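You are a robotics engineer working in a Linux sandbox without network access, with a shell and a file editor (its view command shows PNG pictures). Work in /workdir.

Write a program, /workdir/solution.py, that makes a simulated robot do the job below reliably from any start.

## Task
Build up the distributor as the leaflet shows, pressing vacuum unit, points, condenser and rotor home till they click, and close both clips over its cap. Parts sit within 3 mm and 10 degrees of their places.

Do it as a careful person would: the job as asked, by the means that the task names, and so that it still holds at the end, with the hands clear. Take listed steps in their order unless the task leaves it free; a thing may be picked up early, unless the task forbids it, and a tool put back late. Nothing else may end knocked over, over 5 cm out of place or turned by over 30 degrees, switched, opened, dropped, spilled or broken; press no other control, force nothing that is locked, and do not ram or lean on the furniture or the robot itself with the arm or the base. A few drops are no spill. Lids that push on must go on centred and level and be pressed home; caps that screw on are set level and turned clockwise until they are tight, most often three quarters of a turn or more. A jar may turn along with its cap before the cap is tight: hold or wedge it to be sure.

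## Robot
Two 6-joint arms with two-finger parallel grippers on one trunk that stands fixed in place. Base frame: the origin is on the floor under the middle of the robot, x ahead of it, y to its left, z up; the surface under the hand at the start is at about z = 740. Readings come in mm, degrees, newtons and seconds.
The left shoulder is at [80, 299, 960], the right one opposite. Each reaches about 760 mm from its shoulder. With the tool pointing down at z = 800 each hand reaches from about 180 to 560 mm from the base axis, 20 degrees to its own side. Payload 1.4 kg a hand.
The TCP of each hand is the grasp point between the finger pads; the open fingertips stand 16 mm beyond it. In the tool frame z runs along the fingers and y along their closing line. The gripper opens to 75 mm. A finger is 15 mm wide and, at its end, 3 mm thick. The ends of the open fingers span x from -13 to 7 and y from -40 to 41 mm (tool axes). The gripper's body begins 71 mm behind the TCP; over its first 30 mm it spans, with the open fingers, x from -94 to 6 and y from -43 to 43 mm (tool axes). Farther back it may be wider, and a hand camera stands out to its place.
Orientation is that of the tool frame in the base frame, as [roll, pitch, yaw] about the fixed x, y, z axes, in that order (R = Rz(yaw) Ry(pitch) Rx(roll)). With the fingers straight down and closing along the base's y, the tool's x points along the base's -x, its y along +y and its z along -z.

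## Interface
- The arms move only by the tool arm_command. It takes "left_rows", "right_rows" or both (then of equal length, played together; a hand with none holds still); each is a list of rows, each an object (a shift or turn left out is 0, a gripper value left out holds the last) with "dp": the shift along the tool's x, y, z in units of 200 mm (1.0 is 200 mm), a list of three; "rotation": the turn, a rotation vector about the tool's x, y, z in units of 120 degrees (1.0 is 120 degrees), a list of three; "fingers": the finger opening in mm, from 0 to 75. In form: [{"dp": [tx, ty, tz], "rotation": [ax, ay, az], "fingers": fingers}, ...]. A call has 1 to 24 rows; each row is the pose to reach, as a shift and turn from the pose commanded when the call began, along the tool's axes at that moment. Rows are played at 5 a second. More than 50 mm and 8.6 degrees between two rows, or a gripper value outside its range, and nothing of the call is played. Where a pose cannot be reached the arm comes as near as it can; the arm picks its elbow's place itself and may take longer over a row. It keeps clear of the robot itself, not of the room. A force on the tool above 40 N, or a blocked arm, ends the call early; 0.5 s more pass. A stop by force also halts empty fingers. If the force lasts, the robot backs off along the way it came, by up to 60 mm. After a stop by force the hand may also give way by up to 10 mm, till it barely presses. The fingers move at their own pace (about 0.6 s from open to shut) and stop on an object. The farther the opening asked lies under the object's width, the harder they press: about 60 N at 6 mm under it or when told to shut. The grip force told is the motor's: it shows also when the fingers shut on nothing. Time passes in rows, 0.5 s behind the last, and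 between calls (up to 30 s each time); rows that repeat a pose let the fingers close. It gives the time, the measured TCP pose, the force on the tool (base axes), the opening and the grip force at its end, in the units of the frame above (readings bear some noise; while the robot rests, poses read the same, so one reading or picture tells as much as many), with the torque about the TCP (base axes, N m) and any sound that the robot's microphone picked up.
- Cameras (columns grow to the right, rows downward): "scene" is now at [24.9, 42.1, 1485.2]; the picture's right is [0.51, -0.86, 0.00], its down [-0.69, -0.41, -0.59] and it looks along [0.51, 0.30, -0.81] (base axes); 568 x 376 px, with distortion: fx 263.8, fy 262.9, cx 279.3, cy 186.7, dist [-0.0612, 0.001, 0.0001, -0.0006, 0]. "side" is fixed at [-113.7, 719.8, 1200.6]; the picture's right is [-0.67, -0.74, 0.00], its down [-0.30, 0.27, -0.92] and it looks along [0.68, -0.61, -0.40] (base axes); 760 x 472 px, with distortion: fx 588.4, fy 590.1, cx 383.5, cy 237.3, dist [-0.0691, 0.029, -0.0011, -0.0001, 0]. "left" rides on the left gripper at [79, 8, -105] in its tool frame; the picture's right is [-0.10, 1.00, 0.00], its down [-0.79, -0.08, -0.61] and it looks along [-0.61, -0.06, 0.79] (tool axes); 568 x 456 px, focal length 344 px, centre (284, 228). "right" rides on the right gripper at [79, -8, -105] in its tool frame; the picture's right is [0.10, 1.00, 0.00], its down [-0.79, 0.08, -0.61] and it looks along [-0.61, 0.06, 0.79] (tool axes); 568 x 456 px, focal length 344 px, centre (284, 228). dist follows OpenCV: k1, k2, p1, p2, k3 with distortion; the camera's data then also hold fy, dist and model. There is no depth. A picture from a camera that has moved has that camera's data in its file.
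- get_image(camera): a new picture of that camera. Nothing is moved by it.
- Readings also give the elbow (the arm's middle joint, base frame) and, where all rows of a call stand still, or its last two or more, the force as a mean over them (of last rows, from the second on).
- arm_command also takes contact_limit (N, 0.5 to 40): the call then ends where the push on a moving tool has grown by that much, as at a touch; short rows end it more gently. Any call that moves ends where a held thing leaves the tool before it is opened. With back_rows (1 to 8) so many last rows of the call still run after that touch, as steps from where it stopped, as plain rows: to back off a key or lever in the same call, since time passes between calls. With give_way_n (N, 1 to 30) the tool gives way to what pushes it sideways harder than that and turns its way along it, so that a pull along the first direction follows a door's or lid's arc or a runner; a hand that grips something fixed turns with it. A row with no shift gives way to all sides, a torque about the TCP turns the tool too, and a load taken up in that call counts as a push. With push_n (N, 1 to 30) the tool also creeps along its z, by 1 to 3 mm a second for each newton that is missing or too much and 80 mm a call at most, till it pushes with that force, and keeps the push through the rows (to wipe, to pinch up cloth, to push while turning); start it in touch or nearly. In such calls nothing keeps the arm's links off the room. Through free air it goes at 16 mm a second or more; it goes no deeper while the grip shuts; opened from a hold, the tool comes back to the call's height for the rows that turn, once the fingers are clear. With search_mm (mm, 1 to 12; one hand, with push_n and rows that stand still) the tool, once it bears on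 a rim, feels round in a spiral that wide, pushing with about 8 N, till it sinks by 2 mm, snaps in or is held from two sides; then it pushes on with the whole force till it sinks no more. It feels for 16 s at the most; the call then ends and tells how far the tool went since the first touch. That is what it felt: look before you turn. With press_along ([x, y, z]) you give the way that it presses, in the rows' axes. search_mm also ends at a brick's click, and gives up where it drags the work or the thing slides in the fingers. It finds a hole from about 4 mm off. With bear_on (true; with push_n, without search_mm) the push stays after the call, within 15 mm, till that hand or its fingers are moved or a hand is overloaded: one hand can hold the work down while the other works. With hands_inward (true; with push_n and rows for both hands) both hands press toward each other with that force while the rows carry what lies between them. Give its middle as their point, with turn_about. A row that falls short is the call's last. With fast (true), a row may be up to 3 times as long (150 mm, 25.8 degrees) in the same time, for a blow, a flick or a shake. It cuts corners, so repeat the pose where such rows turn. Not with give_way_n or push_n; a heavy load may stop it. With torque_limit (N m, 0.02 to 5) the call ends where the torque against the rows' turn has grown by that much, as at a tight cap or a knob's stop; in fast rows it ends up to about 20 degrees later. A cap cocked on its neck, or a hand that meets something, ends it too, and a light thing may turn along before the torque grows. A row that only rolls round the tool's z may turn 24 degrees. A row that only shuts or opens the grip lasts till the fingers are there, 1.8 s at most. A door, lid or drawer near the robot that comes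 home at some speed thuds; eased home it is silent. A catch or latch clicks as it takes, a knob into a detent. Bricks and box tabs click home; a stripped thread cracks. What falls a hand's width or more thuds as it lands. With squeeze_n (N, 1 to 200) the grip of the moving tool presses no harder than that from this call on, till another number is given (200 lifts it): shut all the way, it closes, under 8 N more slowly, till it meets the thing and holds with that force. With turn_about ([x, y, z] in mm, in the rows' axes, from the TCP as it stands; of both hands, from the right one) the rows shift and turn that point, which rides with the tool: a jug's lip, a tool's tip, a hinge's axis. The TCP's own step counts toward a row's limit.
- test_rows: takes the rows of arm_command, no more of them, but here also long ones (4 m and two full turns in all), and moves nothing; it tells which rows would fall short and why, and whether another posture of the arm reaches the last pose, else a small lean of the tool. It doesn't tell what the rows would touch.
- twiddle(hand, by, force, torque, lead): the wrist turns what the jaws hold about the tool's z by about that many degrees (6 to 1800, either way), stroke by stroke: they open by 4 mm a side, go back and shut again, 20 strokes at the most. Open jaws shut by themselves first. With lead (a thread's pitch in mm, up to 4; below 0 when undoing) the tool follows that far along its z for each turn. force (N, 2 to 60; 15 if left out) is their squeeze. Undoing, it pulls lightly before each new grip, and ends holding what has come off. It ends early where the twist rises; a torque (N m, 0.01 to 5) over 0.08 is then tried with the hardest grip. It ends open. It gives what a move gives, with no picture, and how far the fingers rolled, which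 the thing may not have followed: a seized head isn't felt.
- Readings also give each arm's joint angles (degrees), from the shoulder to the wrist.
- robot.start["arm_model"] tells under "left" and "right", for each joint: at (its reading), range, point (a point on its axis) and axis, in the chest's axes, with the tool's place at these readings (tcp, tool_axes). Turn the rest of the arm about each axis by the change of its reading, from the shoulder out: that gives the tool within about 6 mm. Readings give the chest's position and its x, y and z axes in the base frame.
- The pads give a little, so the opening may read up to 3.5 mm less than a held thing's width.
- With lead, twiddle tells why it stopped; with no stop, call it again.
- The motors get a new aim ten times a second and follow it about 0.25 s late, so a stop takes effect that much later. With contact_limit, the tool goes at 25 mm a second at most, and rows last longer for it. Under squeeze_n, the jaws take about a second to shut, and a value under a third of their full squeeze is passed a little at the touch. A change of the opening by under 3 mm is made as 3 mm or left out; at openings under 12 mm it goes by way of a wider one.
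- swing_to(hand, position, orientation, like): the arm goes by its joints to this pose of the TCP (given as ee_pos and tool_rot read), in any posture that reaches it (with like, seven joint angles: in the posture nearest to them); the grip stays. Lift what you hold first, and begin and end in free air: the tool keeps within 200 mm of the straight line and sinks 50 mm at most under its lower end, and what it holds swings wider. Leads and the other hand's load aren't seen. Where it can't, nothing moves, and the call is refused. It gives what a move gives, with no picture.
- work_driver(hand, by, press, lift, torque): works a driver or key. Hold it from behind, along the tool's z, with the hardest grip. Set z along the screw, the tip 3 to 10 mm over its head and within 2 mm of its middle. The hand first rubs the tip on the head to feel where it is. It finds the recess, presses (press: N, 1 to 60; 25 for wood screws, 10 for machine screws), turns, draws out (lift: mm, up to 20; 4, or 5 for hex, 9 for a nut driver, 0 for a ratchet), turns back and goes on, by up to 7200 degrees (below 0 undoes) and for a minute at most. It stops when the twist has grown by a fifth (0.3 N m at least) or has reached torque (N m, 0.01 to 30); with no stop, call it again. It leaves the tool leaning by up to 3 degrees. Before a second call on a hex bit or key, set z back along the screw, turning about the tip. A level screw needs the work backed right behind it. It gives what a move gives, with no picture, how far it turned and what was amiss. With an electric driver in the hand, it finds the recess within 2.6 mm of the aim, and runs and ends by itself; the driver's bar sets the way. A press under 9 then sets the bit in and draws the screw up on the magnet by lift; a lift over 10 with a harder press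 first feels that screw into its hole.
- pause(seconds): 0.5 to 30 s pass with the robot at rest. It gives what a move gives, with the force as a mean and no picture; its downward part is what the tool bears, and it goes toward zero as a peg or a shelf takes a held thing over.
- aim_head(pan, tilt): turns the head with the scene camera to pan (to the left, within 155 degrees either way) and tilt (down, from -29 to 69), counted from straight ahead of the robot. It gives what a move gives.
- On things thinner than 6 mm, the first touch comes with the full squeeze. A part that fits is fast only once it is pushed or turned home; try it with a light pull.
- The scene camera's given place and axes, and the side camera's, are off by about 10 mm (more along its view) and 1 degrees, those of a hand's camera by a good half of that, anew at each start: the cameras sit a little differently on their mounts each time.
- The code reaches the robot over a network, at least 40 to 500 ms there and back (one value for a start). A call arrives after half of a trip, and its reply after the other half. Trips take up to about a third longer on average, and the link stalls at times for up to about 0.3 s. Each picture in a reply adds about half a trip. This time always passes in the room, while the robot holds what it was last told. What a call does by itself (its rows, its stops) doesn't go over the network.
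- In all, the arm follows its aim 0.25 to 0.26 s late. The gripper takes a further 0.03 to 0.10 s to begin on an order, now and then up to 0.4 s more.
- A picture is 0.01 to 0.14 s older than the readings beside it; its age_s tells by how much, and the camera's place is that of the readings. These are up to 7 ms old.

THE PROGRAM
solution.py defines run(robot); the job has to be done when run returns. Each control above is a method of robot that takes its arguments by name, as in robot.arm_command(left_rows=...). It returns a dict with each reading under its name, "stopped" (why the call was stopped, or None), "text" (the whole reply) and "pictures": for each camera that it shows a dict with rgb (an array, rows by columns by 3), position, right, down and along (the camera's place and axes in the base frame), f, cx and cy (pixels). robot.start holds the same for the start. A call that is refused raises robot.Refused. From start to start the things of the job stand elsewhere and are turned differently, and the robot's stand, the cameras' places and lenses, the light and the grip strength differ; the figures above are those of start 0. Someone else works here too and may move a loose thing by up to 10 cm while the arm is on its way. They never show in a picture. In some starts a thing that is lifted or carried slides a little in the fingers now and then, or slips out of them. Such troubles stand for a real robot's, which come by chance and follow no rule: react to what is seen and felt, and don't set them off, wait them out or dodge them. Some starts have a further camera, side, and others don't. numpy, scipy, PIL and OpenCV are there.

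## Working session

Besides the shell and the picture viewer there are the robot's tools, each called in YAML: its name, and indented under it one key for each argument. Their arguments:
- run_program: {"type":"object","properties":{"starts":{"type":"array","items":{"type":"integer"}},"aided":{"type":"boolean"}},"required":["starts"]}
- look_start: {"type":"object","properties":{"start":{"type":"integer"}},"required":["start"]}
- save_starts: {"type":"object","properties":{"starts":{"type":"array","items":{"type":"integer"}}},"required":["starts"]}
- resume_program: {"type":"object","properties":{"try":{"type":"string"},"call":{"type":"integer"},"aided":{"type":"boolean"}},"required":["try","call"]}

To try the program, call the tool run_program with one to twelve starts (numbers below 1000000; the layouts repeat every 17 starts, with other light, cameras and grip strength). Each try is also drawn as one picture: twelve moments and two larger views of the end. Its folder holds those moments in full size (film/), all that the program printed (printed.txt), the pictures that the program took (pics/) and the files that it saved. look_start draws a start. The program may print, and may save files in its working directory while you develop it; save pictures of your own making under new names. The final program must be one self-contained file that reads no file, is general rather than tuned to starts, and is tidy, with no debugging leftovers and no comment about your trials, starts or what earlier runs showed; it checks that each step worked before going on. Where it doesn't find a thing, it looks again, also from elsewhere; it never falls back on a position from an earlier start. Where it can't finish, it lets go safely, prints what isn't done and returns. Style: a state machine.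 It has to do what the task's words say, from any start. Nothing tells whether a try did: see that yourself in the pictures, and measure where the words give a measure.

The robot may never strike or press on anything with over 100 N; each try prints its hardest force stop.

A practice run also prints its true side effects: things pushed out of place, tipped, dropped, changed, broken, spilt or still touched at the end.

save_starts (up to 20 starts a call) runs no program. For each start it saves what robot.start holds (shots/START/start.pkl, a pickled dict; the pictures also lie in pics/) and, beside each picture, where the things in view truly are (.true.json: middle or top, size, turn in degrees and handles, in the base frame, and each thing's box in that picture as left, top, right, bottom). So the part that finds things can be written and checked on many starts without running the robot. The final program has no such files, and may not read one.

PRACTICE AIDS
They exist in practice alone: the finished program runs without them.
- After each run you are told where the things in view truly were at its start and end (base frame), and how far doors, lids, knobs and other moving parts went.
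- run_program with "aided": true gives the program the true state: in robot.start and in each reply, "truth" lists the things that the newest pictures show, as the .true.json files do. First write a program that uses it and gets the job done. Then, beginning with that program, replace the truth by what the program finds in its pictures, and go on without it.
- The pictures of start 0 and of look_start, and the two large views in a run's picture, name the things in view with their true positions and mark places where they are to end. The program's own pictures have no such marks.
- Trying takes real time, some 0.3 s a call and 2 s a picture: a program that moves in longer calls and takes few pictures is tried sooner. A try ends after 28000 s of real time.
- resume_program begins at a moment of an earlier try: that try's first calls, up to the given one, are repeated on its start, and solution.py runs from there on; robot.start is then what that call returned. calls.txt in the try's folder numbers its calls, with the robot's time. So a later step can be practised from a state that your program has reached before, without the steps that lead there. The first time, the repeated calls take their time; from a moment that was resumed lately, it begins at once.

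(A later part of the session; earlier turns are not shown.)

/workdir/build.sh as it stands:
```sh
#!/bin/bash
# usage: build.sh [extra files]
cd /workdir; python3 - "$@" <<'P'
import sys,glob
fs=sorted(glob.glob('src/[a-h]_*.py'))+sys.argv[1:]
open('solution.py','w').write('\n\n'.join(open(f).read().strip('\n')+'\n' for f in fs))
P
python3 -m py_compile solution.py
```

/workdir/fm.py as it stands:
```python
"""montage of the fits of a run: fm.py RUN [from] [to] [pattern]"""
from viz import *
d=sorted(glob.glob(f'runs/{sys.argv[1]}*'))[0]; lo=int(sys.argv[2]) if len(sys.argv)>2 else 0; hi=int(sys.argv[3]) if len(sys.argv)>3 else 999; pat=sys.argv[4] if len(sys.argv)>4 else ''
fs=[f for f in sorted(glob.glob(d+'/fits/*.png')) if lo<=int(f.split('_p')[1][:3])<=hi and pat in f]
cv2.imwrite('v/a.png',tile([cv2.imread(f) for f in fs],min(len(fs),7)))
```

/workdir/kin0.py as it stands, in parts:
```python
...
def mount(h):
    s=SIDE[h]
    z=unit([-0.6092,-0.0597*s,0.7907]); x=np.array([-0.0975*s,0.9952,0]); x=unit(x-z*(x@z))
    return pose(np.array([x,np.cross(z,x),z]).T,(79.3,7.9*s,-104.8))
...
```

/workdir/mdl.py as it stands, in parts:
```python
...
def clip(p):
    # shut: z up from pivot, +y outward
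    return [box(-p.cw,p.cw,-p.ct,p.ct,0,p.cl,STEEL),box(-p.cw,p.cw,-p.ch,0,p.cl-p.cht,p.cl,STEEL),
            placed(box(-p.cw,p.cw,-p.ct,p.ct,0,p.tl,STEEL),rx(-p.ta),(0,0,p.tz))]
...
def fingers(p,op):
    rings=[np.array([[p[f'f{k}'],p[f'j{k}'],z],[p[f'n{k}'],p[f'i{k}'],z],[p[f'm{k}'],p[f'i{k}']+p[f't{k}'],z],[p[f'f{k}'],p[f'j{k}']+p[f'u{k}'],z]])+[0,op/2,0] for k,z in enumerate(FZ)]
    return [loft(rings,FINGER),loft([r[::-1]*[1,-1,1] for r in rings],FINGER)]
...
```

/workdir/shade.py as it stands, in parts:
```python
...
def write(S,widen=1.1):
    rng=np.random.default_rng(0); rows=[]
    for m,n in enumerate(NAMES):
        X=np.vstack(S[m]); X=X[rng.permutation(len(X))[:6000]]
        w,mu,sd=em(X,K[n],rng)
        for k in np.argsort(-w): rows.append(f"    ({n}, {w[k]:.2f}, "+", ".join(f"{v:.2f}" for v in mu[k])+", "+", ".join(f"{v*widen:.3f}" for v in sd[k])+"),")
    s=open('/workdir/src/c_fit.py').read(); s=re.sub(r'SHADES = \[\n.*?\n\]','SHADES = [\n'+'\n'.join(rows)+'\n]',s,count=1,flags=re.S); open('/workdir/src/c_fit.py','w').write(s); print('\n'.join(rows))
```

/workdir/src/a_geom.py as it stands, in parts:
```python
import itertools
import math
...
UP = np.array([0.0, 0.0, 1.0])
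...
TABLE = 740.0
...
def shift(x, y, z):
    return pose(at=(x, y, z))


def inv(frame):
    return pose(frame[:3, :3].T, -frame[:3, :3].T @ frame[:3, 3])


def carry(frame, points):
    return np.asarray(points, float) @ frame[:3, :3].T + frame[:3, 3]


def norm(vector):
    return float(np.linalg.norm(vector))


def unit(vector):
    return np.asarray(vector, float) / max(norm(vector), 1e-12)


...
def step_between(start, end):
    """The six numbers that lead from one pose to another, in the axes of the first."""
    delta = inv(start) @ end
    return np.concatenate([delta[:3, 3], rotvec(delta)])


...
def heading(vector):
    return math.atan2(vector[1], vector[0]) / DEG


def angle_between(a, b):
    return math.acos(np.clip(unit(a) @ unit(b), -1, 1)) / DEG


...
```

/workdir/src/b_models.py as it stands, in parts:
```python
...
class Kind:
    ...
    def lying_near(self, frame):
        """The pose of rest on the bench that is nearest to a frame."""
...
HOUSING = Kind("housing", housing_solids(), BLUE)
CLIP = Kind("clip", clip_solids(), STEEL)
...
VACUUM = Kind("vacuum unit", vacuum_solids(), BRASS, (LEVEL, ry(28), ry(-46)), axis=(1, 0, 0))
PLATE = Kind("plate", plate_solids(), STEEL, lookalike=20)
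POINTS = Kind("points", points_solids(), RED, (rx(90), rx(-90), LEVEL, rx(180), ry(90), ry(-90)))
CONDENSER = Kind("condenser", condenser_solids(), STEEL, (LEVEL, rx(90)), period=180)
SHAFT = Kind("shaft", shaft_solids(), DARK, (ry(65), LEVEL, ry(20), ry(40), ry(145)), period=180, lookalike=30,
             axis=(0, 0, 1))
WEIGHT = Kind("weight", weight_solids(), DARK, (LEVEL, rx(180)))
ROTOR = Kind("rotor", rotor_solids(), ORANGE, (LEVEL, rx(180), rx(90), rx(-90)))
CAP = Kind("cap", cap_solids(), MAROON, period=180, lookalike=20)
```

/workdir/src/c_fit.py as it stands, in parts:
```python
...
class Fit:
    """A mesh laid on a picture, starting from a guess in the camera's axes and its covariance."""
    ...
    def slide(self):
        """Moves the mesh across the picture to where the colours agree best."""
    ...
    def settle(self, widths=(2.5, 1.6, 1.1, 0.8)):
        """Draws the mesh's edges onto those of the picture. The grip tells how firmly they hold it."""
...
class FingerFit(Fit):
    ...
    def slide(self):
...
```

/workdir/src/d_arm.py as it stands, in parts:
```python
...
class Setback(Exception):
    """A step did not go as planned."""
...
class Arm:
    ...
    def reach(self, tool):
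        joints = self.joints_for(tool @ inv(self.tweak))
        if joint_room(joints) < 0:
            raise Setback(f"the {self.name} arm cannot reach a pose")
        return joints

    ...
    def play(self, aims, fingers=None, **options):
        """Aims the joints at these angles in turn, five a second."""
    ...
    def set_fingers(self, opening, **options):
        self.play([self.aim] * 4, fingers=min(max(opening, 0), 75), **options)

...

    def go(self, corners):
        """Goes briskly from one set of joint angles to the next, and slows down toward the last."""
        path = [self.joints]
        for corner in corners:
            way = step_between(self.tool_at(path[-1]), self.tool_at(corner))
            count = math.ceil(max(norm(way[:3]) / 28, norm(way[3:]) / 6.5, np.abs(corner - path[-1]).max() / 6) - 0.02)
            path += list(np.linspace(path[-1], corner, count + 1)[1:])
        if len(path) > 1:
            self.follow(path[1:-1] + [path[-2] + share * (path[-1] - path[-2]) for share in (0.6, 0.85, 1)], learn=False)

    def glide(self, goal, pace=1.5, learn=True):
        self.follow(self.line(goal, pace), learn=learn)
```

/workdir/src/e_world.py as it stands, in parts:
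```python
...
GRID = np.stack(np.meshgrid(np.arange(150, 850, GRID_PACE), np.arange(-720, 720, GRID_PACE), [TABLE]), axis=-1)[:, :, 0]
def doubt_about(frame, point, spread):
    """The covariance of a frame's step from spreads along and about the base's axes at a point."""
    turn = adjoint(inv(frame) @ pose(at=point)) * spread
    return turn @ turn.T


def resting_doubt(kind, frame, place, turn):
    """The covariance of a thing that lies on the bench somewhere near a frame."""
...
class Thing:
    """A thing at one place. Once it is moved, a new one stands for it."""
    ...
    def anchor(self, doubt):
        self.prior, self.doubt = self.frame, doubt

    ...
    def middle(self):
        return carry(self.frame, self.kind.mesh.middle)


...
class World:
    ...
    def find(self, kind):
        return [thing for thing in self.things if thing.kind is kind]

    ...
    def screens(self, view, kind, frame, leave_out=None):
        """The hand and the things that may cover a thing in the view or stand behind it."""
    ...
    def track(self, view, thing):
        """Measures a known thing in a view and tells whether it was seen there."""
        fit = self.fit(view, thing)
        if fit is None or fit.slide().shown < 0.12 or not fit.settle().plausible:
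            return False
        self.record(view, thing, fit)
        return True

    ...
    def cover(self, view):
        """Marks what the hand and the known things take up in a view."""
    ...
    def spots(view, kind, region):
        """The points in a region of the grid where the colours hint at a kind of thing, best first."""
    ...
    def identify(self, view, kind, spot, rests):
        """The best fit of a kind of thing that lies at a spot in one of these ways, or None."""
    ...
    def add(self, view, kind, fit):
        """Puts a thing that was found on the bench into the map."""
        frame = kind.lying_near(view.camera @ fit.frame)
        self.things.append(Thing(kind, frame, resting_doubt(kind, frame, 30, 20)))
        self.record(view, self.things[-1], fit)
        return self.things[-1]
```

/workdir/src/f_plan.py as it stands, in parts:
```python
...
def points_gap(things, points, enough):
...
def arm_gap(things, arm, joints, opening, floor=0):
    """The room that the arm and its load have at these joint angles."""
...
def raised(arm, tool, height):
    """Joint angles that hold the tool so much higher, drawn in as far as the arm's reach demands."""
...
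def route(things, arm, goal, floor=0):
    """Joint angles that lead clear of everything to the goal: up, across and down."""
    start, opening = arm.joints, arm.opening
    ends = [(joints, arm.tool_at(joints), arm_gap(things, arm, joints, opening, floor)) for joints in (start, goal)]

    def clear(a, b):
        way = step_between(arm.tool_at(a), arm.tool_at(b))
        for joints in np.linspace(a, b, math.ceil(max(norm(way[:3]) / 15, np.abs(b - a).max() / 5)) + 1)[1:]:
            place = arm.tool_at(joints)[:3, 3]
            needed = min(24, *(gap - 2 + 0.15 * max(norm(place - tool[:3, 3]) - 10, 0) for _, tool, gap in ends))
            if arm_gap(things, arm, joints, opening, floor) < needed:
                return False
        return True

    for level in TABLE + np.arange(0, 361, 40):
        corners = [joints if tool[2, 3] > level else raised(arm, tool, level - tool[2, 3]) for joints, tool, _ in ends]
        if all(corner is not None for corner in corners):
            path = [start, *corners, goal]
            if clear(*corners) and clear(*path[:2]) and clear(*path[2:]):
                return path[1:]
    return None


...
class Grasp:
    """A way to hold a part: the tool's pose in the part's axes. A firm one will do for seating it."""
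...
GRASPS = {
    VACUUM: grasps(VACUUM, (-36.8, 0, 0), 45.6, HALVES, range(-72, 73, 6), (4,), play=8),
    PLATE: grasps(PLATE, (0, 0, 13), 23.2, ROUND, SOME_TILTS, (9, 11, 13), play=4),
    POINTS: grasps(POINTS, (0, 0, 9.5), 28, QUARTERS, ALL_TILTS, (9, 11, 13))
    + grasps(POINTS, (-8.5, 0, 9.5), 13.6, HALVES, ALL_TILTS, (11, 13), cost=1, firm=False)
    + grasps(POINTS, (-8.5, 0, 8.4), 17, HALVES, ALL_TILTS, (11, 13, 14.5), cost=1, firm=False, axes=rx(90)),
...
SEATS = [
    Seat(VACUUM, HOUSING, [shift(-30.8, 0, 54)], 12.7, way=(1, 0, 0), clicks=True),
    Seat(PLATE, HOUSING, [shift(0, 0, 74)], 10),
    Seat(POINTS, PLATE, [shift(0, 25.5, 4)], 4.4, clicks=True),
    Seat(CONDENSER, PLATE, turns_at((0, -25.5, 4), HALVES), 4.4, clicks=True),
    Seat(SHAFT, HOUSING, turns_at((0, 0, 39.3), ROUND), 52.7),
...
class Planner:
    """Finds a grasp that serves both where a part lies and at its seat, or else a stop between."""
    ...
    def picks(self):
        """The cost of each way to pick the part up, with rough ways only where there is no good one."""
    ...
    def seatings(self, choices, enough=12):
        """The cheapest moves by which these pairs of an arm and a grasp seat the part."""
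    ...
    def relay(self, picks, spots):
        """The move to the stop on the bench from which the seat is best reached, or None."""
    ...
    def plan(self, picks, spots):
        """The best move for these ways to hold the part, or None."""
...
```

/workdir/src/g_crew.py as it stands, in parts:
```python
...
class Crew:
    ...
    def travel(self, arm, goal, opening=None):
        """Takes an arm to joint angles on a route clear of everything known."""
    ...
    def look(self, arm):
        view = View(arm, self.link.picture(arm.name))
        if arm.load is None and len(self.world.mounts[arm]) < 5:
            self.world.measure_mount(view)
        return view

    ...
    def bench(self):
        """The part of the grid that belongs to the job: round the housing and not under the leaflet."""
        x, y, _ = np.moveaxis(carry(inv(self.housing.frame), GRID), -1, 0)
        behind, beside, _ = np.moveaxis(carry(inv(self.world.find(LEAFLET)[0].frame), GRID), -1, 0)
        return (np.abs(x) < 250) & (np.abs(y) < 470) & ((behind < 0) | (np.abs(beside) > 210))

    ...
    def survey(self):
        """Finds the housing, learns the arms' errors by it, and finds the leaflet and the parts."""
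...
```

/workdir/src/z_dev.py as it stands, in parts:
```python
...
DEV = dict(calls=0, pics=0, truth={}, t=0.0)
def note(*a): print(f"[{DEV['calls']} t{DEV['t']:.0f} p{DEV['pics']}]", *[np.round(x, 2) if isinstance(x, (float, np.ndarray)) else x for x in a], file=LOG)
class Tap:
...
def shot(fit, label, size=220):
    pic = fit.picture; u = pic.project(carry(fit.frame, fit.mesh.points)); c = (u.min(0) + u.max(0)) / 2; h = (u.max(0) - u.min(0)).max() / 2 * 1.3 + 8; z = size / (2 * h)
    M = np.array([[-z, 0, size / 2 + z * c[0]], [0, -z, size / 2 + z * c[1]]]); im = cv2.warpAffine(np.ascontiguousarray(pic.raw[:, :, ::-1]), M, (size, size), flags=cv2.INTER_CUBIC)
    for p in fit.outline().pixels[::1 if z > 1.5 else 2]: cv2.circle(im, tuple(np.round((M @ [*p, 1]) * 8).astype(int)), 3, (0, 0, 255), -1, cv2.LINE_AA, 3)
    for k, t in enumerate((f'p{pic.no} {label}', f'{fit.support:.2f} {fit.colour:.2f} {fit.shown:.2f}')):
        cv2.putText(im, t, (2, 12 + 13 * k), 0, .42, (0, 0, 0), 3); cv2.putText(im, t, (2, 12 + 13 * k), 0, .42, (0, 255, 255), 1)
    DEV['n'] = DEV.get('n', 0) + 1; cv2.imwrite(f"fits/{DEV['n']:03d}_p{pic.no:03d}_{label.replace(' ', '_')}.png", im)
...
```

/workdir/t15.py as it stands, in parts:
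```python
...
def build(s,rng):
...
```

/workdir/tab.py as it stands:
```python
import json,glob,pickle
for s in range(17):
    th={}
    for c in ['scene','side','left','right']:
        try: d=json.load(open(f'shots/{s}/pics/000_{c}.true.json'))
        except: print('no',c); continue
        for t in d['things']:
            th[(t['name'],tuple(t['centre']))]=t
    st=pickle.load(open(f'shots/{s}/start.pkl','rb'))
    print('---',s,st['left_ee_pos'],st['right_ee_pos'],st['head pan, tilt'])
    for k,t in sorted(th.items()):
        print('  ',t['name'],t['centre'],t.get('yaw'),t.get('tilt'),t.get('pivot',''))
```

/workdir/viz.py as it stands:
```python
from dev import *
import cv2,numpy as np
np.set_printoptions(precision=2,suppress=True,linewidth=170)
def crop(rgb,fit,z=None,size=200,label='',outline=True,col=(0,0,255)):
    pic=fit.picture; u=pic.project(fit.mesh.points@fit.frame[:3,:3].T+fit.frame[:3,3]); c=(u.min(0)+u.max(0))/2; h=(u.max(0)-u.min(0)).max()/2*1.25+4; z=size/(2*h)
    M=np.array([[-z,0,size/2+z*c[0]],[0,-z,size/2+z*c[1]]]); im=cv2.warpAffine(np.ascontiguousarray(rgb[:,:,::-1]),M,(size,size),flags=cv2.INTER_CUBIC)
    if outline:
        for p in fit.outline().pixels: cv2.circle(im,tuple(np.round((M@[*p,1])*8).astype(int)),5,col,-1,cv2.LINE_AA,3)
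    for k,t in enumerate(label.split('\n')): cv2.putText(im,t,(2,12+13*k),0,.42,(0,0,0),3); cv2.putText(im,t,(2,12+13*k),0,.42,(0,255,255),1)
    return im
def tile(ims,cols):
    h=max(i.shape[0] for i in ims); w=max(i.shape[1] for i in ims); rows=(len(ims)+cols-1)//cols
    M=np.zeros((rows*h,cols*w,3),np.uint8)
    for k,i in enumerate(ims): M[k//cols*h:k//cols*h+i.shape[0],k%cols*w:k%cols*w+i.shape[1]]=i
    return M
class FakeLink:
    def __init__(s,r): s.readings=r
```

View /workdir/start0/pics/000_scene.png

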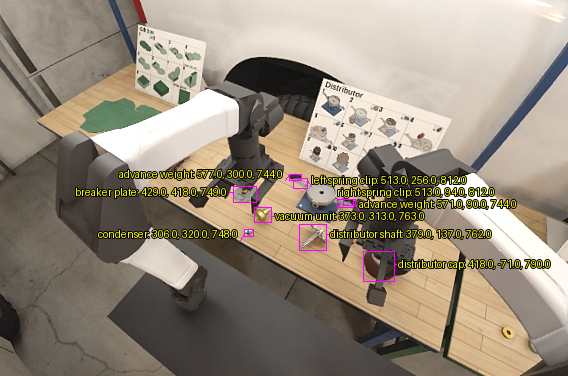

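```bash
cd /workdir && python3 - <<'P'
s=open('src/f_plan.py').read()
s=s.replace('''    for level in TABLE + np.arange(0, 361, 40):
        corners''','''    cruise = 160 if norm((ends[0][1] - ends[1][1])[:2, 3]) > 60 else 0
    for level in TABLE + np.concatenate([np.arange(cruise, 361, 40), np.arange(cruise - 40, -1, -40)]):
        corners''')
open('src/f_plan.py','w').write(s)
P
cat > src/h_job.py <<'P'
# ----------------------------------------------------------------------------------------------
# The job as a state machine: each state does one step, checks it and returns the next state
# ----------------------------------------------------------------------------------------------

HOVER = 55
GRIP_SPREAD = np.array([1.0, 0.7, 1.0, 2.0, 4.0, 3.0])
RETRY_OFFSETS = [(0, 0), (0, 0), (1.2, 0), (-1.2, 0), (0, 1.2), (0, -1.2), (2.2, 0), (-2.2, 0)]


class Job(Crew):
    def __init__(self, robot):
        super().__init__(robot)
        self.step, self.seated = 0, []
        self.part = self.move = self.last_place = None
        self.setbacks = collections.Counter()

    @property
    def seat(self):
        return SEATS[self.step]

    @property
    def base(self):
        return self.world.find(self.seat.base)[0]

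    @property
    def loose(self):
        return [thing for thing in self.world.things if thing.kind in GRASPS and thing not in self.seated]

    def others(self, *parts):
        return [thing for thing in self.world.things if thing not in parts]

    def start(self):
        self.survey()
        return self.choose

    def free_spots(self, part):
        """Some places on the bare bench where a part could be laid down for a new grasp."""
        housing = self.housing.frame
        places = carry(housing, [(x, y, 0) for x in range(-170, 60, 25) for y in range(-380, 381, 25)
                                 if math.hypot(x, y) > 160])
        needed = part.kind.mesh.radius + 35
        places = np.array([place for place in places if place[0] > 270
                           and points_gap(self.others(part), place[None] + 15 * UP, 200) > needed])
        handy = [(360, 0), (400, 150), (400, -150), (400, 300), (400, -300), part.middle[:2]]
        return np.unique([places[np.linalg.norm(places[:, :2] - near, axis=1).argmin()] for near in handy], axis=0)

    def planner(self, part, others, seat=None):
        seat = seat or next(seat for seat in SEATS[self.step:] if seat.kind is part.kind)
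        base = self.housing.frame
        if seat.base is not HOUSING:
            placed = [thing.frame for thing in self.seated if thing.kind is seat.base]
            base = placed[0] if placed else base @ [s for s in SEATS if s.kind is seat.base][-1].frames[0]
        return Planner(self.arms, others, part, seat, base)

    def choose(self):
        """Picks the next part and plans its move."""
        if self.step == len(SEATS):
            return self.close_clips
        plans = []
        for part in (thing for thing in self.loose if thing.kind is self.seat.kind):
            planner = self.planner(part, self.others(part))
            move = planner.plan(planner.picks(), self.free_spots(part))
            if move:
                plans.append((move.cost + 4 * (not move.final), part, move))
        if not plans:
            raise Setback(f"no way was found to seat the {self.seat.kind.name}")
        _, self.part, self.move = min(plans, key=lambda plan: plan[0])
        return self.approach

    def grasp_pose(self, height):
        return shift(0, 0, height) @ self.part.frame @ self.move.grasp.tool

    def approach(self):
        """Hovers over the part and makes sure that it still lies as planned."""
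        arm, planned = self.move.arm, self.part
        self.travel(arm, raised(arm, self.grasp_pose(0), HOVER), self.move.grasp.opening)
        view = self.look(arm)
        if norm(planned.middle - self.housing.middle) < 170:
            self.world.track(view, self.housing)
        self.part = self.find_again(view, planned)
        if self.part is None:
            raise Setback(f"the {planned.kind.name} is no longer where it was")
        moved = carry(self.part.frame, planned.kind.mesh.points) - carry(planned.frame, planned.kind.mesh.points)
        return self.grip if np.linalg.norm(moved, axis=1).max() < 7 else self.choose

    def find_again(self, view, old):
        """Replaces a thing on the bench by what a view shows at its place or nearby."""
        world, kind = self.world, old.kind
        world.things.remove(old)
        self.last_place = old.middle
        same = world.fit(view, Thing(kind, old.frame, resting_doubt(kind, old.frame, 3, 5)))
        same = same and same.slide().settle()
        fits = [world.identify(view, kind, old.middle, kind.rests)]
        if not any(fit and fit.convincing for fit in [same] + fits):
            world.cover(view)
            near = np.linalg.norm(GRID - old.middle, axis=2) < 140
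            fits += [world.identify(view, kind, point, kind.rests) for point in world.spots(view, kind, near)]
        best = max((fit for fit in fits if fit and fit.convincing), key=lambda fit: fit.score, default=None)
        if same and same.plausible and (best is None or same.score > best.score - 0.04):
            best = same
        return best and world.add(view, kind, best)

    def grip(self):
        """Goes down round the part, closes the fingers and lifts it."""
        arm, grasp, part = self.move.arm, self.move.grasp, self.part
        arm.glide(self.grasp_pose(18), 4)
        if not self.world.track(self.look(arm), part):
            raise Setback(f"the {part.kind.name} is not between the fingers")
        arm.glide(self.grasp_pose(0))
        held = inv(arm.tool) @ part.frame
        arm.set_fingers(0)
        if not grasp.width - 5 < arm.opening < grasp.width + 4:
            raise Setback(f"the fingers did not close on the {part.kind.name} as they should")
        held = shift(0, -carry(held, grasp.middle)[1], 0) @ held
        arm.load = Thing(part.kind, held, doubt_about(held, carry(held, grasp.middle), GRIP_SPREAD))
        self.world.things.remove(part)
        arm.glide(shift(0, 0, 12) @ arm.tool, 2.5, learn=False)
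        arm.go([raised(arm, arm.tool, 30)])
        self.inspect(self.look(arm))
        return self.convey

    def inspect(self, view):
        """Measures how the load sits in the fingers."""
        arm, load = view.arm, view.arm.load
        back = inv(arm.mount)
        others = self.world.screens(view, load.kind, arm.tool @ load.frame, load)
        fit = Fit(view.picture, load.kind.mesh, back @ load.prior, load.doubt, others)
        fit.frame = back @ load.frame
        fit.settle()
        wide = doubt_about(load.frame, np.zeros(3), GRIP_SPREAD * [4, 1, 4, 2, 3, 2])
        slipped = Fit(view.picture, load.kind.mesh, back @ load.frame, wide, others).slide().settle()
        if slipped.score > fit.score + 0.04:
            fit = slipped
            load.frame = arm.mount @ fit.frame
            load.anchor(wide / 4)
        self.noted(view, fit)
        if not fit.plausible:
            raise Setback(f"the {load.kind.name} is not seen in the fingers")
        load.frame = arm.mount @ fit.frame

    def noted(self, view, fit):
        pass

    def convey(self):
        """Plans again with the grasp as it turned out."""
        arm, planned = self.move.arm, self.move
        grasp = planned.grasp
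        grasp = Grasp(inv(arm.load.frame), grasp.middle, grasp.width, grasp.play, firm=grasp.firm)
        planner, held = self.planner(self.part, self.world.things), {(arm, grasp): 0}
        move = planner.seatings(held).get((arm, grasp)) if planned.final else None
        self.move = move or planner.relay(held, self.free_spots(self.part))
        if self.move is None:
            raise Setback(f"the {self.part.kind.name} sits badly in the fingers")
        return self.line_up if self.move.final else self.set_down

    def set_down(self):
        """Lays the part on the bench."""
        arm, kind, goal = self.move.arm, self.part.kind, self.move.goal
        self.travel(arm, raised(arm, goal @ inv(arm.load.frame), 25))
        self.inspect(self.look(arm))
        arm.glide(shift(0, 0, -1) @ goal @ inv(arm.load.frame))
        self.let_go(kind.lying_near(goal), resting_doubt(kind, goal, 6, 10))
        return self.choose

    def let_go(self, frame, doubt):
        arm = self.move.arm
        arm.set_fingers(self.move.grasp.opening)
        self.part, arm.load = Thing(self.part.kind, frame, doubt), None
        self.world.things.append(self.part)
        arm.glide(shift(0, 0, 18) @ arm.tool, 3, learn=False)

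    @property
    def way(self):
        return self.base.frame[:3, :3] @ self.seat.way

    @property
    def goal(self):
        return min((self.base.frame @ frame for frame in self.seat.frames),
                   key=lambda frame: norm(step_between(frame, self.move.goal)))

    def seat_pose(self, out, aside=(0, 0)):
        """The tool's pose with the part so far out of its seat, and aside as the camera has it."""
        tool = self.goal @ inv(self.move.arm.load.frame)
        across = unit(np.cross(self.way, tool[:3, :3] @ self.move.arm.mount[:3, 2]))
        return shift(*(-self.way * out + aside[0] * np.cross(across, self.way) + aside[1] * across)) @ tool

    def sight(self):
        """Measures the load and its base, and returns how far the load is out of its seat and aside of it."""
        arm = self.move.arm
        view = self.look(arm)
        self.inspect(view)
        seen = [self.world.track(view, thing) for thing in dict.fromkeys([self.housing, self.base])]
        if not any(seen):
            raise Setback("the housing is not seen from the seat")
        miss = (arm.tool @ arm.load.frame - self.goal)[:3, 3]
        return -miss @ self.way, miss - (miss @ self.way) * self.way

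    def line_up(self):
        """Brings the part before the mouth of its seat."""
        arm, depth = self.move.arm, self.seat.depth
        self.travel(arm, arm.reach(self.seat_pose(depth + 16)))
        self.sight()
        arm.glide(self.seat_pose(depth + 4))
        return self.insert

    def push(self, force, aside=(0, 0)):
        arm = self.move.arm
        strain = arm.strain(force * self.way, self.goal[:3, 3])
        arm.bear(arm.reach(self.seat_pose(self.seat.let_go, aside)), strain)

    def insert(self):
        """Slides the part in, and tries again a little aside where it stays on the rim."""
        arm, seat = self.move.arm, self.seat
        for aside in RETRY_OFFSETS:
            self.sight()
            arm.glide(self.seat_pose(seat.depth - 3, aside), 0.8, learn=False)
            arm.glide(self.seat_pose(seat.let_go, aside), 2, learn=False)
            self.push(3, aside)
            out, _ = self.sight()
            if out < seat.depth - 2:
                return self.press
            self.push(0, aside)
            arm.glide(self.seat_pose(seat.depth + 5), learn=False)
        raise Setback(f"the {seat.kind.name} does not go in")

    def press(self):
        """Presses the part home and lets go of it."""
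        seat, clicks = self.seat, self.link.clicks
        for force in (6, 10, 14, 18, 22, 26, 30) if seat.clicks else (6,):
            self.push(force)
            if self.link.clicks > clicks:
                break
        self.sight()
        self.push(0)
        self.sight()
        self.let_go(self.goal, doubt_about(self.goal, self.goal[:3, 3], [1, 1, 2, 2, 2, 5]))
        return self.check

    def check(self):
        arm = self.move.arm
        arm.go([raised(arm, arm.tool, 35)])
        view = self.look(arm)
        self.world.track(view, self.housing)
        self.world.track(view, self.part)
        self.step += 1
        if self.step == len(SEATS) or self.seat.kind is not SHAFT or self.part.kind is not SHAFT:
            self.seated.append(self.part)
        return self.choose

    def close_clips(self):
        return None
P
python3 - <<'P'
s=open('/workdir/src/a_geom.py').read().replace('import itertools','import collections\nimport itertools'); open('/workdir/src/a_geom.py','w').write(s)
s=open('/workdir/src/d_arm.py').read()
s=s.replace('''    def go(self, corners):''','''    def bear(self, joints, strain):
        """Eases the aim over to a strain at these joint angles."""
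        aim = joints + strain + np.clip(2 * strain, self.lead[1], self.lead[0])
        self.play(np.linspace(self.aim, aim, min(math.ceil(np.abs(aim - self.aim).max() / 0.7), 12) + 2)[1:])

    def go(self, corners):''')
open('/workdir/src/d_arm.py','w').write(s)
s=open('/workdir/src/z_dev.py').read()
s+='''
def noted(s, view, fit):
    shot(fit, 'held'); L = view.arm.load; F = view.arm.mount @ fit.frame
    note('  held', L.kind.name, f'{fit.support:.2f} {fit.colour:.2f} {fit.shown:.2f}', 'vs prior', step_between(np.eye(4), F @ inv(L.prior)), 'open', view.arm.opening)
Job.noted = noted
def truth_of(kind):
    KN = {WEIGHT: 'advance weight', PLATE: 'breaker plate', POINTS: 'breaker points', CONDENSER: 'condenser', CAP: 'distributor cap', SHAFT: 'distributor shaft', ROTOR: 'rotor', VACUUM: 'vacuum unit', CLIP: 'spring clip'}
    T = DEV['truth']; T = T.get('things', []) if isinstance(T, dict) else T
    return [(t['centre'], t.get('yaw'), t.get('tilt')) for t in T if KN[kind] in t['name']]
_sight = Job.sight
def sight(s):
    out, aside = _sight(s); a = s.move.arm
    note('  sight out', out, 'aside', aside, 'rot', step_between(s.goal, a.tool @ a.load.frame)[3:], 'F', a.force, 'truth', truth_of(s.seat.kind)); return out, aside
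Job.sight = sight
_push = Job.push
def push(s, force, *a):
    _push(s, force, *a); arm = s.move.arm; miss = (arm.tool @ arm.load.frame - s.goal)[:3, 3]; note('  push', force, 'miss', miss, 'F', arm.force, 'clicks', s.link.clicks)
Job.push = push
KINDS = {k.name: k for k in globals().values() if isinstance(k, Kind)}
class Pk(pickle.Pickler):
    def persistent_id(s, o):
        if isinstance(o, Kind): return o.name
        if isinstance(o, Tap): return '@robot'
        if isinstance(o, Picture): return '@none'
        if isinstance(o, Mesh): return '@none'
        if isinstance(o, np.ndarray) and o.dtype == np.uint8 and o.size > 50000: return '@none'
    def reducer_override(s, o):
        if isinstance(o, type) and globals().get(o.__name__) is o: return getattr, (Names(), o.__name__)
        if isinstance(o, Names): return dict, ()
        return NotImplemented
def freeze(o, memo):
    import copy
    if id(o) in memo: return memo[id(o)]
    if isinstance(o, Kind): return ('@kind', o.name)
    if isinstance(o, (Tap, Picture, Mesh)): return None
    if isinstance(o, np.ndarray): return None if o.dtype == np.uint8 and o.size > 50000 else o
    if isinstance(o, collections.Counter): return ('@counter', dict(o))
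    if isinstance(o, list): r = memo[id(o)] = []; r += [freeze(x, memo) for x in o]; return r
    if isinstance(o, tuple): return tuple(freeze(x, memo) for x in o)
    if isinstance(o, dict): return ('@dict', [(freeze(k, memo), freeze(v, memo)) for k, v in o.items()])
    if globals().get(type(o).__name__) is type(o):
        r = memo[id(o)] = {'@class': type(o).__name__}; r.update({k: freeze(v, memo) for k, v in vars(o).items() if k not in ('readings', 'robot')}); return r
    return o
def thaw(o, memo):
    if id(o) in memo: return memo[id(o)]
    if isinstance(o, list): r = memo[id(o)] = []; r += [thaw(x, memo) for x in o]; return r
    if isinstance(o, tuple):
        if len(o) == 2 and isinstance(o[0], str) and o[0].startswith('@'):
            return KINDS[o[1]] if o[0] == '@kind' else collections.Counter(o[1]) if o[0] == '@counter' else {thaw(k, memo): thaw(v, memo) for k, v in o[1]}
        return tuple(thaw(x, memo) for x in o)
    if isinstance(o, dict):
        r = memo[id(o)] = object.__new__(globals()[o['@class']]); vars(r).update({k: thaw(v, memo) for k, v in o.items() if k != '@class'}); return r
    return o
os.makedirs('ck', exist_ok=True)
def checkpoint(job, state):
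    rd = {k: v for k, v in job.link.readings.items() if k != 'pictures'}
    pickle.dump((freeze(job, {}), state.__name__, {k: DEV[k] for k in ('calls', 'pics')}, rd), open(f"ck/{DEV['calls']}.pkl", 'wb'))
def restore(robot, run, call):
    import glob
    frozen, name, dev, rd = pickle.load(open(glob.glob(f'/workdir/runs/{run}*/ck/{call}.pkl')[0], 'rb')); DEV.update(dev)
    job = thaw(frozen, {}); job.link.robot = robot; job.link.readings = rd
    for k, v in vars(Job(type('R', (), dict(start=rd)))).items(): vars(job).setdefault(k, v)
    return job, getattr(job, name)
def describe(job, state):
    m = job.move; txt = ''
    if state.__name__ in ('approach', 'line_up', 'set_down') and m:
        tl = lambda F: round(angle_between((F @ m.grasp.tool)[:3, 2], -UP) * -np.sign((F @ m.grasp.tool)[2, 0]))
        txt = f"{job.part.kind.name} {m.arm.name} tilt {tl(job.part.frame)}/{tl(m.goal)} w{m.grasp.width} cost {m.cost:.1f} final {m.final} from {job.part.middle} to {m.goal[:3, 3]}"
    note('STATE', state.__name__, txt)
'''
a=s.index('class Pk'); b=s.index('def freeze'); s=s[:a]+s[b:]
open('/workdir/src/z_dev.py','w').write(s)
P
cat > mk.sh <<'P'
#!/bin/bash
# usage: mk.sh UNTIL_STEP [RUN CALL]
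cd /workdir; cat > exp/cur.py <<Q
def run(robot):
    import traceback
    tap = Tap(robot); t = time.process_time(); RES = "$2"
    if RES: job, state = restore(tap, RES, "$3")
    else: job = Job(tap); state = job.start
    try:
        while state and job.step < $1:
            describe(job, state); checkpoint(job, state); state = state()
        if state: checkpoint(job, state); note('END', state.__name__)
    except Exception: note(traceback.format_exc()); print(traceback.format_exc()[-300:])
    print('step', job.step, 'calls', DEV['calls'], 'pics', DEV['pics'], 'cpu', round(time.process_time() - t))
Q
./build.sh src/z_dev.py exp/cur.py
P
chmod +x mk.sh; ./mk.sh 1; python3 tab.py | awk '/^--- 4 /,/^--- 5 /'
```

```text
--- 4 [262.2, 78.5, 992.6] [306.7, -132.8, 992.8] [-7.0, 61.3]
   advance weight [384.0, -300.0, 744.0] 70.0 0 
   advance weight [406.0, -226.0, 744.0] -147.0 0 
   breaker plate [256.0, 61.0, 749.0] 56.0 0 
   breaker points [419.0, 285.0, 747.0] 0.0 90 
   condenser [521.0, 125.0, 748.0] 48.0 0 
   distributor cap [649.0, -316.0, 790.0] 119.0 0 
   distributor leaflet [682.0, 48.0, 873.0] -85.0 0 
   distributor shaft [355.0, -79.0, 762.0] 32.0 65 
   left spring clip [463.0, 107.0, 812.0] None None [463.0, 81.0, 806.0]
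   right spring clip [463.0, -56.0, 812.0] None None [463.0, -31.0, 806.0]
   rotor [343.0, 54.0, 749.0] -88.0 0 
   vacuum unit [395.0, 190.0, 763.0] -72.0 90 
--- 5 [293.5, 156.9, 991.6] [261.4, -79.9, 992.3] [18.3, 59.6]
```

run_program:
  starts: [4]
  aided: true

```text
start 4: the program ran to its end; ended at 161 s after 60 calls; force stops 0; side effects: distributor vacuum is still touched; picture: runs/014_start4/film.png
truly, at the start (base frame, mm): breaker plate middle [256.0, 61.0, 749.0], turned 56.0 degrees; distributor shaft middle [355.0, -79.0, 762.0], turned 32.0 degrees; advance weight middle [384.0, -300.0, 744.0], turned 70.0 degrees; advance weight middle [406.0, -226.0, 744.0], turned -147.0 degrees; distributor cap middle [649.0, -316.0, 790.0], turned 119.0 degrees; vacuum unit middle [395.0, 190.0, 763.0], turned -72.0 degrees; breaker points middle [419.0, 285.0, 747.0], turned 0.0 degrees; condenser middle [521.0, 125.0, 748.0], turned 48.0 degrees; rotor middle [343.0, 54.0, 749.0], turned -88.0 degrees; right spring clip middle [463.0, -56.0, 812.0], turned to 75.0 degrees (shut 0.0, open 75.0); left spring clip middle [463.0, 107.0, 812.0], turned to 75.0 degrees (shut 0.0, open 75.0); distributor leaflet middle [682.0, 48.0, 873.0], turned -85.0 degrees
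truly, at the end (base frame, mm): breaker plate middle [256.0, 61.0, 749.0], turned 56.0 degrees; distributor shaft middle [355.0, -79.0, 762.0], turned 32.0 degrees; advance weight middle [384.0, -300.0, 744.0], turned 70.0 degrees; advance weight middle [406.0, -226.0, 744.0], turned -147.0 degrees; distributor cap middle [649.0, -316.0, 790.0], turned 119.0 degrees; vacuum unit middle [390.0, 194.0, 799.0], turned -72.0 degrees; breaker points middle [419.0, 285.0, 747.0], turned 0.0 degrees; condenser middle [521.0, 125.0, 748.0], turned 48.0 degrees; rotor middle [343.0, 54.0, 749.0], turned -88.0 degrees; left spring clip middle [463.0, 107.0, 812.0], turned to 75.0 degrees (shut 0.0, open 75.0); right spring clip middle [463.0, -56.0, 812.0], turned to 75.0 degrees (shut 0.0, open 75.0); distributor leaflet middle [682.0, 48.0, 873.0], turned -85.0 degrees; brass thrust washer middle [348.0, -585.0, 744.0], turned -90.0 degrees; zinc anode middle [348.0, -660.0, 747.0], turned -90.0 degrees; jerky middle [358.0, 580.0, 750.0], turned 0.0 degrees; smoked cheese middle [513.0, 580.0, 751.0], turned 0.0 degrees
truly, parts that move: right spring clip turns from 0 (shut) to 75 (open) degrees: 75 at the start, 75 to 75 on the way, 75 at the end; left spring clip turns from 0 (shut) to 75 (open) degrees: 75 at the start, 75 to 75 on the way, 75 at the end; green gift box inner wall turns from 90 (shut) to 0 (open) degrees: -0 at the start, -0 to -0 on the way, -0 at the end; green gift box left front ear turns from 90 (shut) to 0 (open) degrees: -0 at the start, -0 to -0 on the way, -0 at the end; green gift box wall top turns from 90 (shut) to 0 (open) degrees: -0 at the start, -0 to -0 on the way, -0 at the end
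ution.py", line 1868, in line_up
    self.travel(arm, arm.reach(self.seat_pose(depth + 16)))
    ~~~~~~~~~~~^^^^^^^^^^^^^^^^^^^^^^^^^^^^^^^^^^^^^^^^^^^^
  File "solution.py", line 1545, in travel
    raise Setback(f"the {arm.name} arm finds no route")
<run_path>.Setback: the left arm finds no route

step 0 calls 60 pics 24 cpu 25
```

```bash
cd /workdir && grep -v "saw . \(housing\|cap\|plate\)" runs/014_start4/log.txt | cut -c1-200 | tail -36; python3 fm.py 014 18
```

```text
[0 t0 p0] STATE start 
[23 t60 p9]   saw l shaft 0.47 0.49 1.00 at [357.21 -75.63 761.23] miss [ 3.38 -0.45 -1.66  0.    0.    0.  ] noise [-0. -0.  0. -0.  0.  0.]
[23 t60 p9]   saw l weight 0.62 0.55 1.00 at [ 407.25 -219.52  744.3 ] miss [ 0.   -0.   -0.49 -0.06 -0.01 -0.  ] noise [-0. -0.  0. -0.  0.  0.]
[23 t60 p9]   saw l weight 0.59 0.50 1.00 at [ 385.42 -291.24  744.3 ] miss [ 0.    0.   -0.35  0.01 -0.03 -0.  ] noise [-0. -0.  0. -0.  0.  0.]
[23 t60 p9]   saw l vacuum unit 0.45 0.68 0.74 at [396.24 190.47 763.46] miss [ 0.02  0.    0.83 -0.63 -0.    0.  ] noise [ 0.17  0.21 -0.28 -0.15  0.    0.09]
[23 t60 p9]   saw l rotor 0.46 0.71 1.00 at [344.47  54.31 748.96] miss [-0.   -0.01  0.19 -0.06  0.02 -0.  ] noise [ 0.17  0.21 -0.28 -0.15  0.    0.09]
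[23 t60 p9]   saw l block 0.51 0.35 1.00 at [ 555.34 -122.9   759.99] miss [ 0.01  0.01 -0.7   0.03 -0.04 -0.  ] noise [-0.22  0.2  -0.22 -0.02 -0.09 -0.02]
[23 t60 p9]   saw r points 0.52 0.62 1.00 at [420.69 285.81 747.  ] miss [-0.    0.03  0.    0.    0.    0.01] noise [-0.    0.02  0.    0.   -0.    0.01]
[50 t138 p21]   saw l condenser 0.45 0.49 1.00 at [520.22 130.28 748.45] miss [ 0.   -0.   -0.12 -0.   -0.01  0.  ] noise [-0.  0. -0. -0. -0. -0.]
[50 t138 p21] STATE choose 
[50 t138 p21] STATE approach vacuum unit left tilt 25/24 w45.6 cost 1.7 final True from [396.38 190.37 763.37] to [434.84  26.46 794.04]
[53 t148 p22]   saw l vacuum unit 0.45 0.69 1.00 at [396.69 191.15 762.42] miss [ 0.   -0.   -0.39  0.95 -0.   -0.  ] noise [ 0.    0.01 -0.   -0.    0.    0.  ]
[53 t148 p22] STATE grip 
[55 t151 p23]   saw l vacuum unit 0.43 0.62 1.00 at [396.83 192.05 762.13] miss [ 0.94  1.34 -0.73 -0.2   0.28  0.11] noise [-0.36  0.   -0.19 -0.   -0.07 -0.01]
[60 t160 p24]   held vacuum unit 0.42 0.80 1.00 vs prior [-0.64  0.04  0.32  0.23 -0.1  -0.85] open 44.4
[60 t160 p24] STATE convey 
[60 t160 p24] STATE line_up vacuum unit left tilt 23/24 w45.6 cost 1.2 final True from [396.83 192.05 762.13] to [434.84  26.46 794.04]
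[60 t160 p24] Traceback (most recent call last):
  File "solution.py", line 2023, in run
    describe(job, state); checkpoint(job, state); state = state()
                                                          ~~~~~^^
  File "solution.py", line 1868, in line_up
    self.travel(arm, arm.reach(self.seat_pose(depth + 16)))
    ~~~~~~~~~~~^^^^^^^^^^^^^^^^^^^^^^^^^^^^^^^^^^^^^^^^^^^^
  File "solution.py", line 1545, in travel
    raise Setback(f"the {arm.name} arm finds no route")
<run_path>.Setback: the left arm finds no route
```

View /workdir/v/a.png

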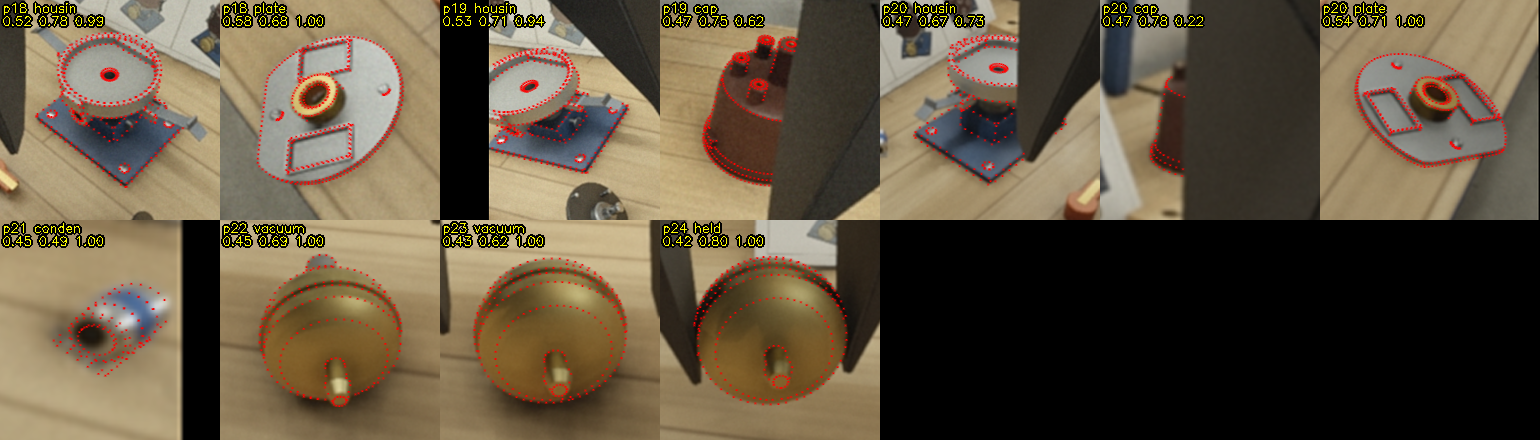

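```bash
cd /workdir && cat > ck.py <<'P'
"""load a checkpoint offline: from ck import *; job=load(RUN,CALL)"""
import os,sys,glob
os.makedirs('/tmp/off',exist_ok=True); _cwd=os.getcwd(); os.chdir('/tmp/off')
for _f in sorted(glob.glob('/workdir/src/[a-h]_*.py'))+['/workdir/src/z_dev.py']: exec(compile(open(_f).read(),_f,'exec'),globals())
LOG=sys.stdout
def load(run,call): return restore(None,run,call)[0]
def tape(run):
    f=open(glob.glob(f'/workdir/runs/{run}*/tape.pkl')[0],'rb'); out=[]
    while True:
        try: out.append(pickle.load(f))
        except EOFError: return out
P
python3 - <<'P'
from ck import *
job=load('014',60); arm=job.move.arm
T=job.seat_pose(job.seat.depth+16)
for h in (0,10,20,40,60,100): print(h, arm_gap(job.world.things,arm,raised(arm,T,h),arm.opening))
for t in job.world.things: print(t.kind.name,t.middle,heading(t.frame[:,0]))
P
```

```text
0 14.93185024603826
10 10.340037489652493
20 9.891070453469382
40 12.016925357377433
60 27.604919510859048
100 30
housing [465.63  26.48 782.01] 0.0310500054530983
clip [465.61 105.4  810.83] 0.03155398124243203
clip [465.7  -52.47 810.78] -179.96844601875756
cap [ 650.19 -314.83  789.55] 28.6821663278673
shaft [357.04 -77.34 762.  ] -41.10993302529556
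weight [ 408.21 -224.97  744.3 ] -146.9419916640578
weight [ 386.19 -298.64  744.3 ] 70.22265386640133
rotor [344.54  54.39 748.96] -87.79476401206436
plate [257.63  62.67 748.88] 145.79301572476103
block [ 556.15 -123.92  760.  ] 90.83188130017052
points [420.9  286.66 747.  ] 88.94931165497786
condenser [520.13 130.31 748.45] 146.67986481684906
leaflet [671.66  48.72 871.63] 6.031056506525353
```

```bash
cd /workdir && python3 - <<'P'
s=open('src/f_plan.py').read()
s=s.replace('''            needed = min(24, *(gap - 2 + 0.15 * max(norm(place - tool[:3, 3]) - 10, 0) for _, tool, gap in ends))
''','''            needed = min(24, *(min(gap - 2, 5) + 0.15 * max(norm((place - tool[:3, 3]) * [1, 1, 0.3]) - 12, 0)
                               for _, tool, gap in ends))
''')
open('src/f_plan.py','w').write(s)
P
./mk.sh 2 014 60
```

```text
(no output)
```

resume_program:
  try: "014_start4"
  call: 60
  aided: true

```text
start 4: the program ran to its end; ended at 296 s after 61 calls; force stops 0; side effects: distributor vacuum is still touched; picture: runs/015_start4/film.png
truly, at the start (base frame, mm): breaker plate middle [256.0, 61.0, 749.0], turned 56.0 degrees; distributor shaft middle [355.0, -79.0, 762.0], turned 32.0 degrees; advance weight middle [384.0, -300.0, 744.0], turned 70.0 degrees; advance weight middle [406.0, -226.0, 744.0], turned -147.0 degrees; distributor cap middle [649.0, -316.0, 790.0], turned 119.0 degrees; vacuum unit middle [395.0, 190.0, 763.0], turned -72.0 degrees; breaker points middle [419.0, 285.0, 747.0], turned 0.0 degrees; condenser middle [521.0, 125.0, 748.0], turned 48.0 degrees; rotor middle [343.0, 54.0, 749.0], turned -88.0 degrees; right spring clip middle [463.0, -56.0, 812.0], turned to 75.0 degrees (shut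 0.0, open 75.0); left spring clip middle [463.0, 107.0, 812.0], turned to 75.0 degrees (shut 0.0, open 75.0); distributor leaflet middle [682.0, 48.0, 873.0], turned -85.0 degrees
truly, at the end (base frame, mm): breaker plate middle [256.0, 61.0, 749.0], turned 56.0 degrees; distributor shaft middle [355.0, -79.0, 762.0], turned 32.0 degrees; advance weight middle [384.0, -300.0, 744.0], turned 70.0 degrees; advance weight middle [406.0, -226.0, 744.0], turned -147.0 degrees; distributor cap middle [649.0, -316.0, 790.0], turned 119.0 degrees; vacuum unit middle [401.0, 25.0, 794.0], turned -90.0 degrees; breaker points middle [419.0, 285.0, 747.0], turned 0.0 degrees; condenser middle [521.0, 125.0, 748.0], turned 48.0 degrees; rotor middle [343.0, 54.0, 749.0], turned -88.0 degrees; left spring clip middle [463.0, 107.0, 812.0], turned to 75.0 degrees (shut 0.0, open 75.0); right spring clip middle [463.0, -56.0, 812.0], turned to 75.0 degrees (shut 0.0, open 75.0); distributor leaflet middle [682.0, 48.0, 873.0], turned -85.0 degrees; brass thrust washer middle [348.0, -585.0, 744.0], turned -90.0 degrees; zinc anode middle [348.0, -660.0, 747.0], turned -90.0 degrees; new propeller middle [473.0, -650.0, 757.0], turned -90.0 degrees
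truly, parts that move: right spring clip turns from 0 (shut) to 75 (open) degrees: 75 at the start, 75 to 75 on the way, 75 at the end; left spring clip turns from 0 (shut) to 75 (open) degrees: 75 at the start, 75 to 75 on the way, 75 at the end; green gift box inner wall turns from 90 (shut) to 0 (open) degrees: -0 at the start, -0 to -0 on the way, -0 at the end
^^^^^^^^^^^^^^^^^^^^^^^^^^^^^^^^^^^^^^^^^^^^^
  File "solution.py", line 867, in play
    raise Setback(f"the {self.name} arm was stopped: {reply['stopped']}")
<run_path>.Setback: the left arm was stopped: stopped in row 8 (left hand): the arm was blocked; the commanded pose is now the measured one

step 0 calls 121 pics 41 cpu 4
```

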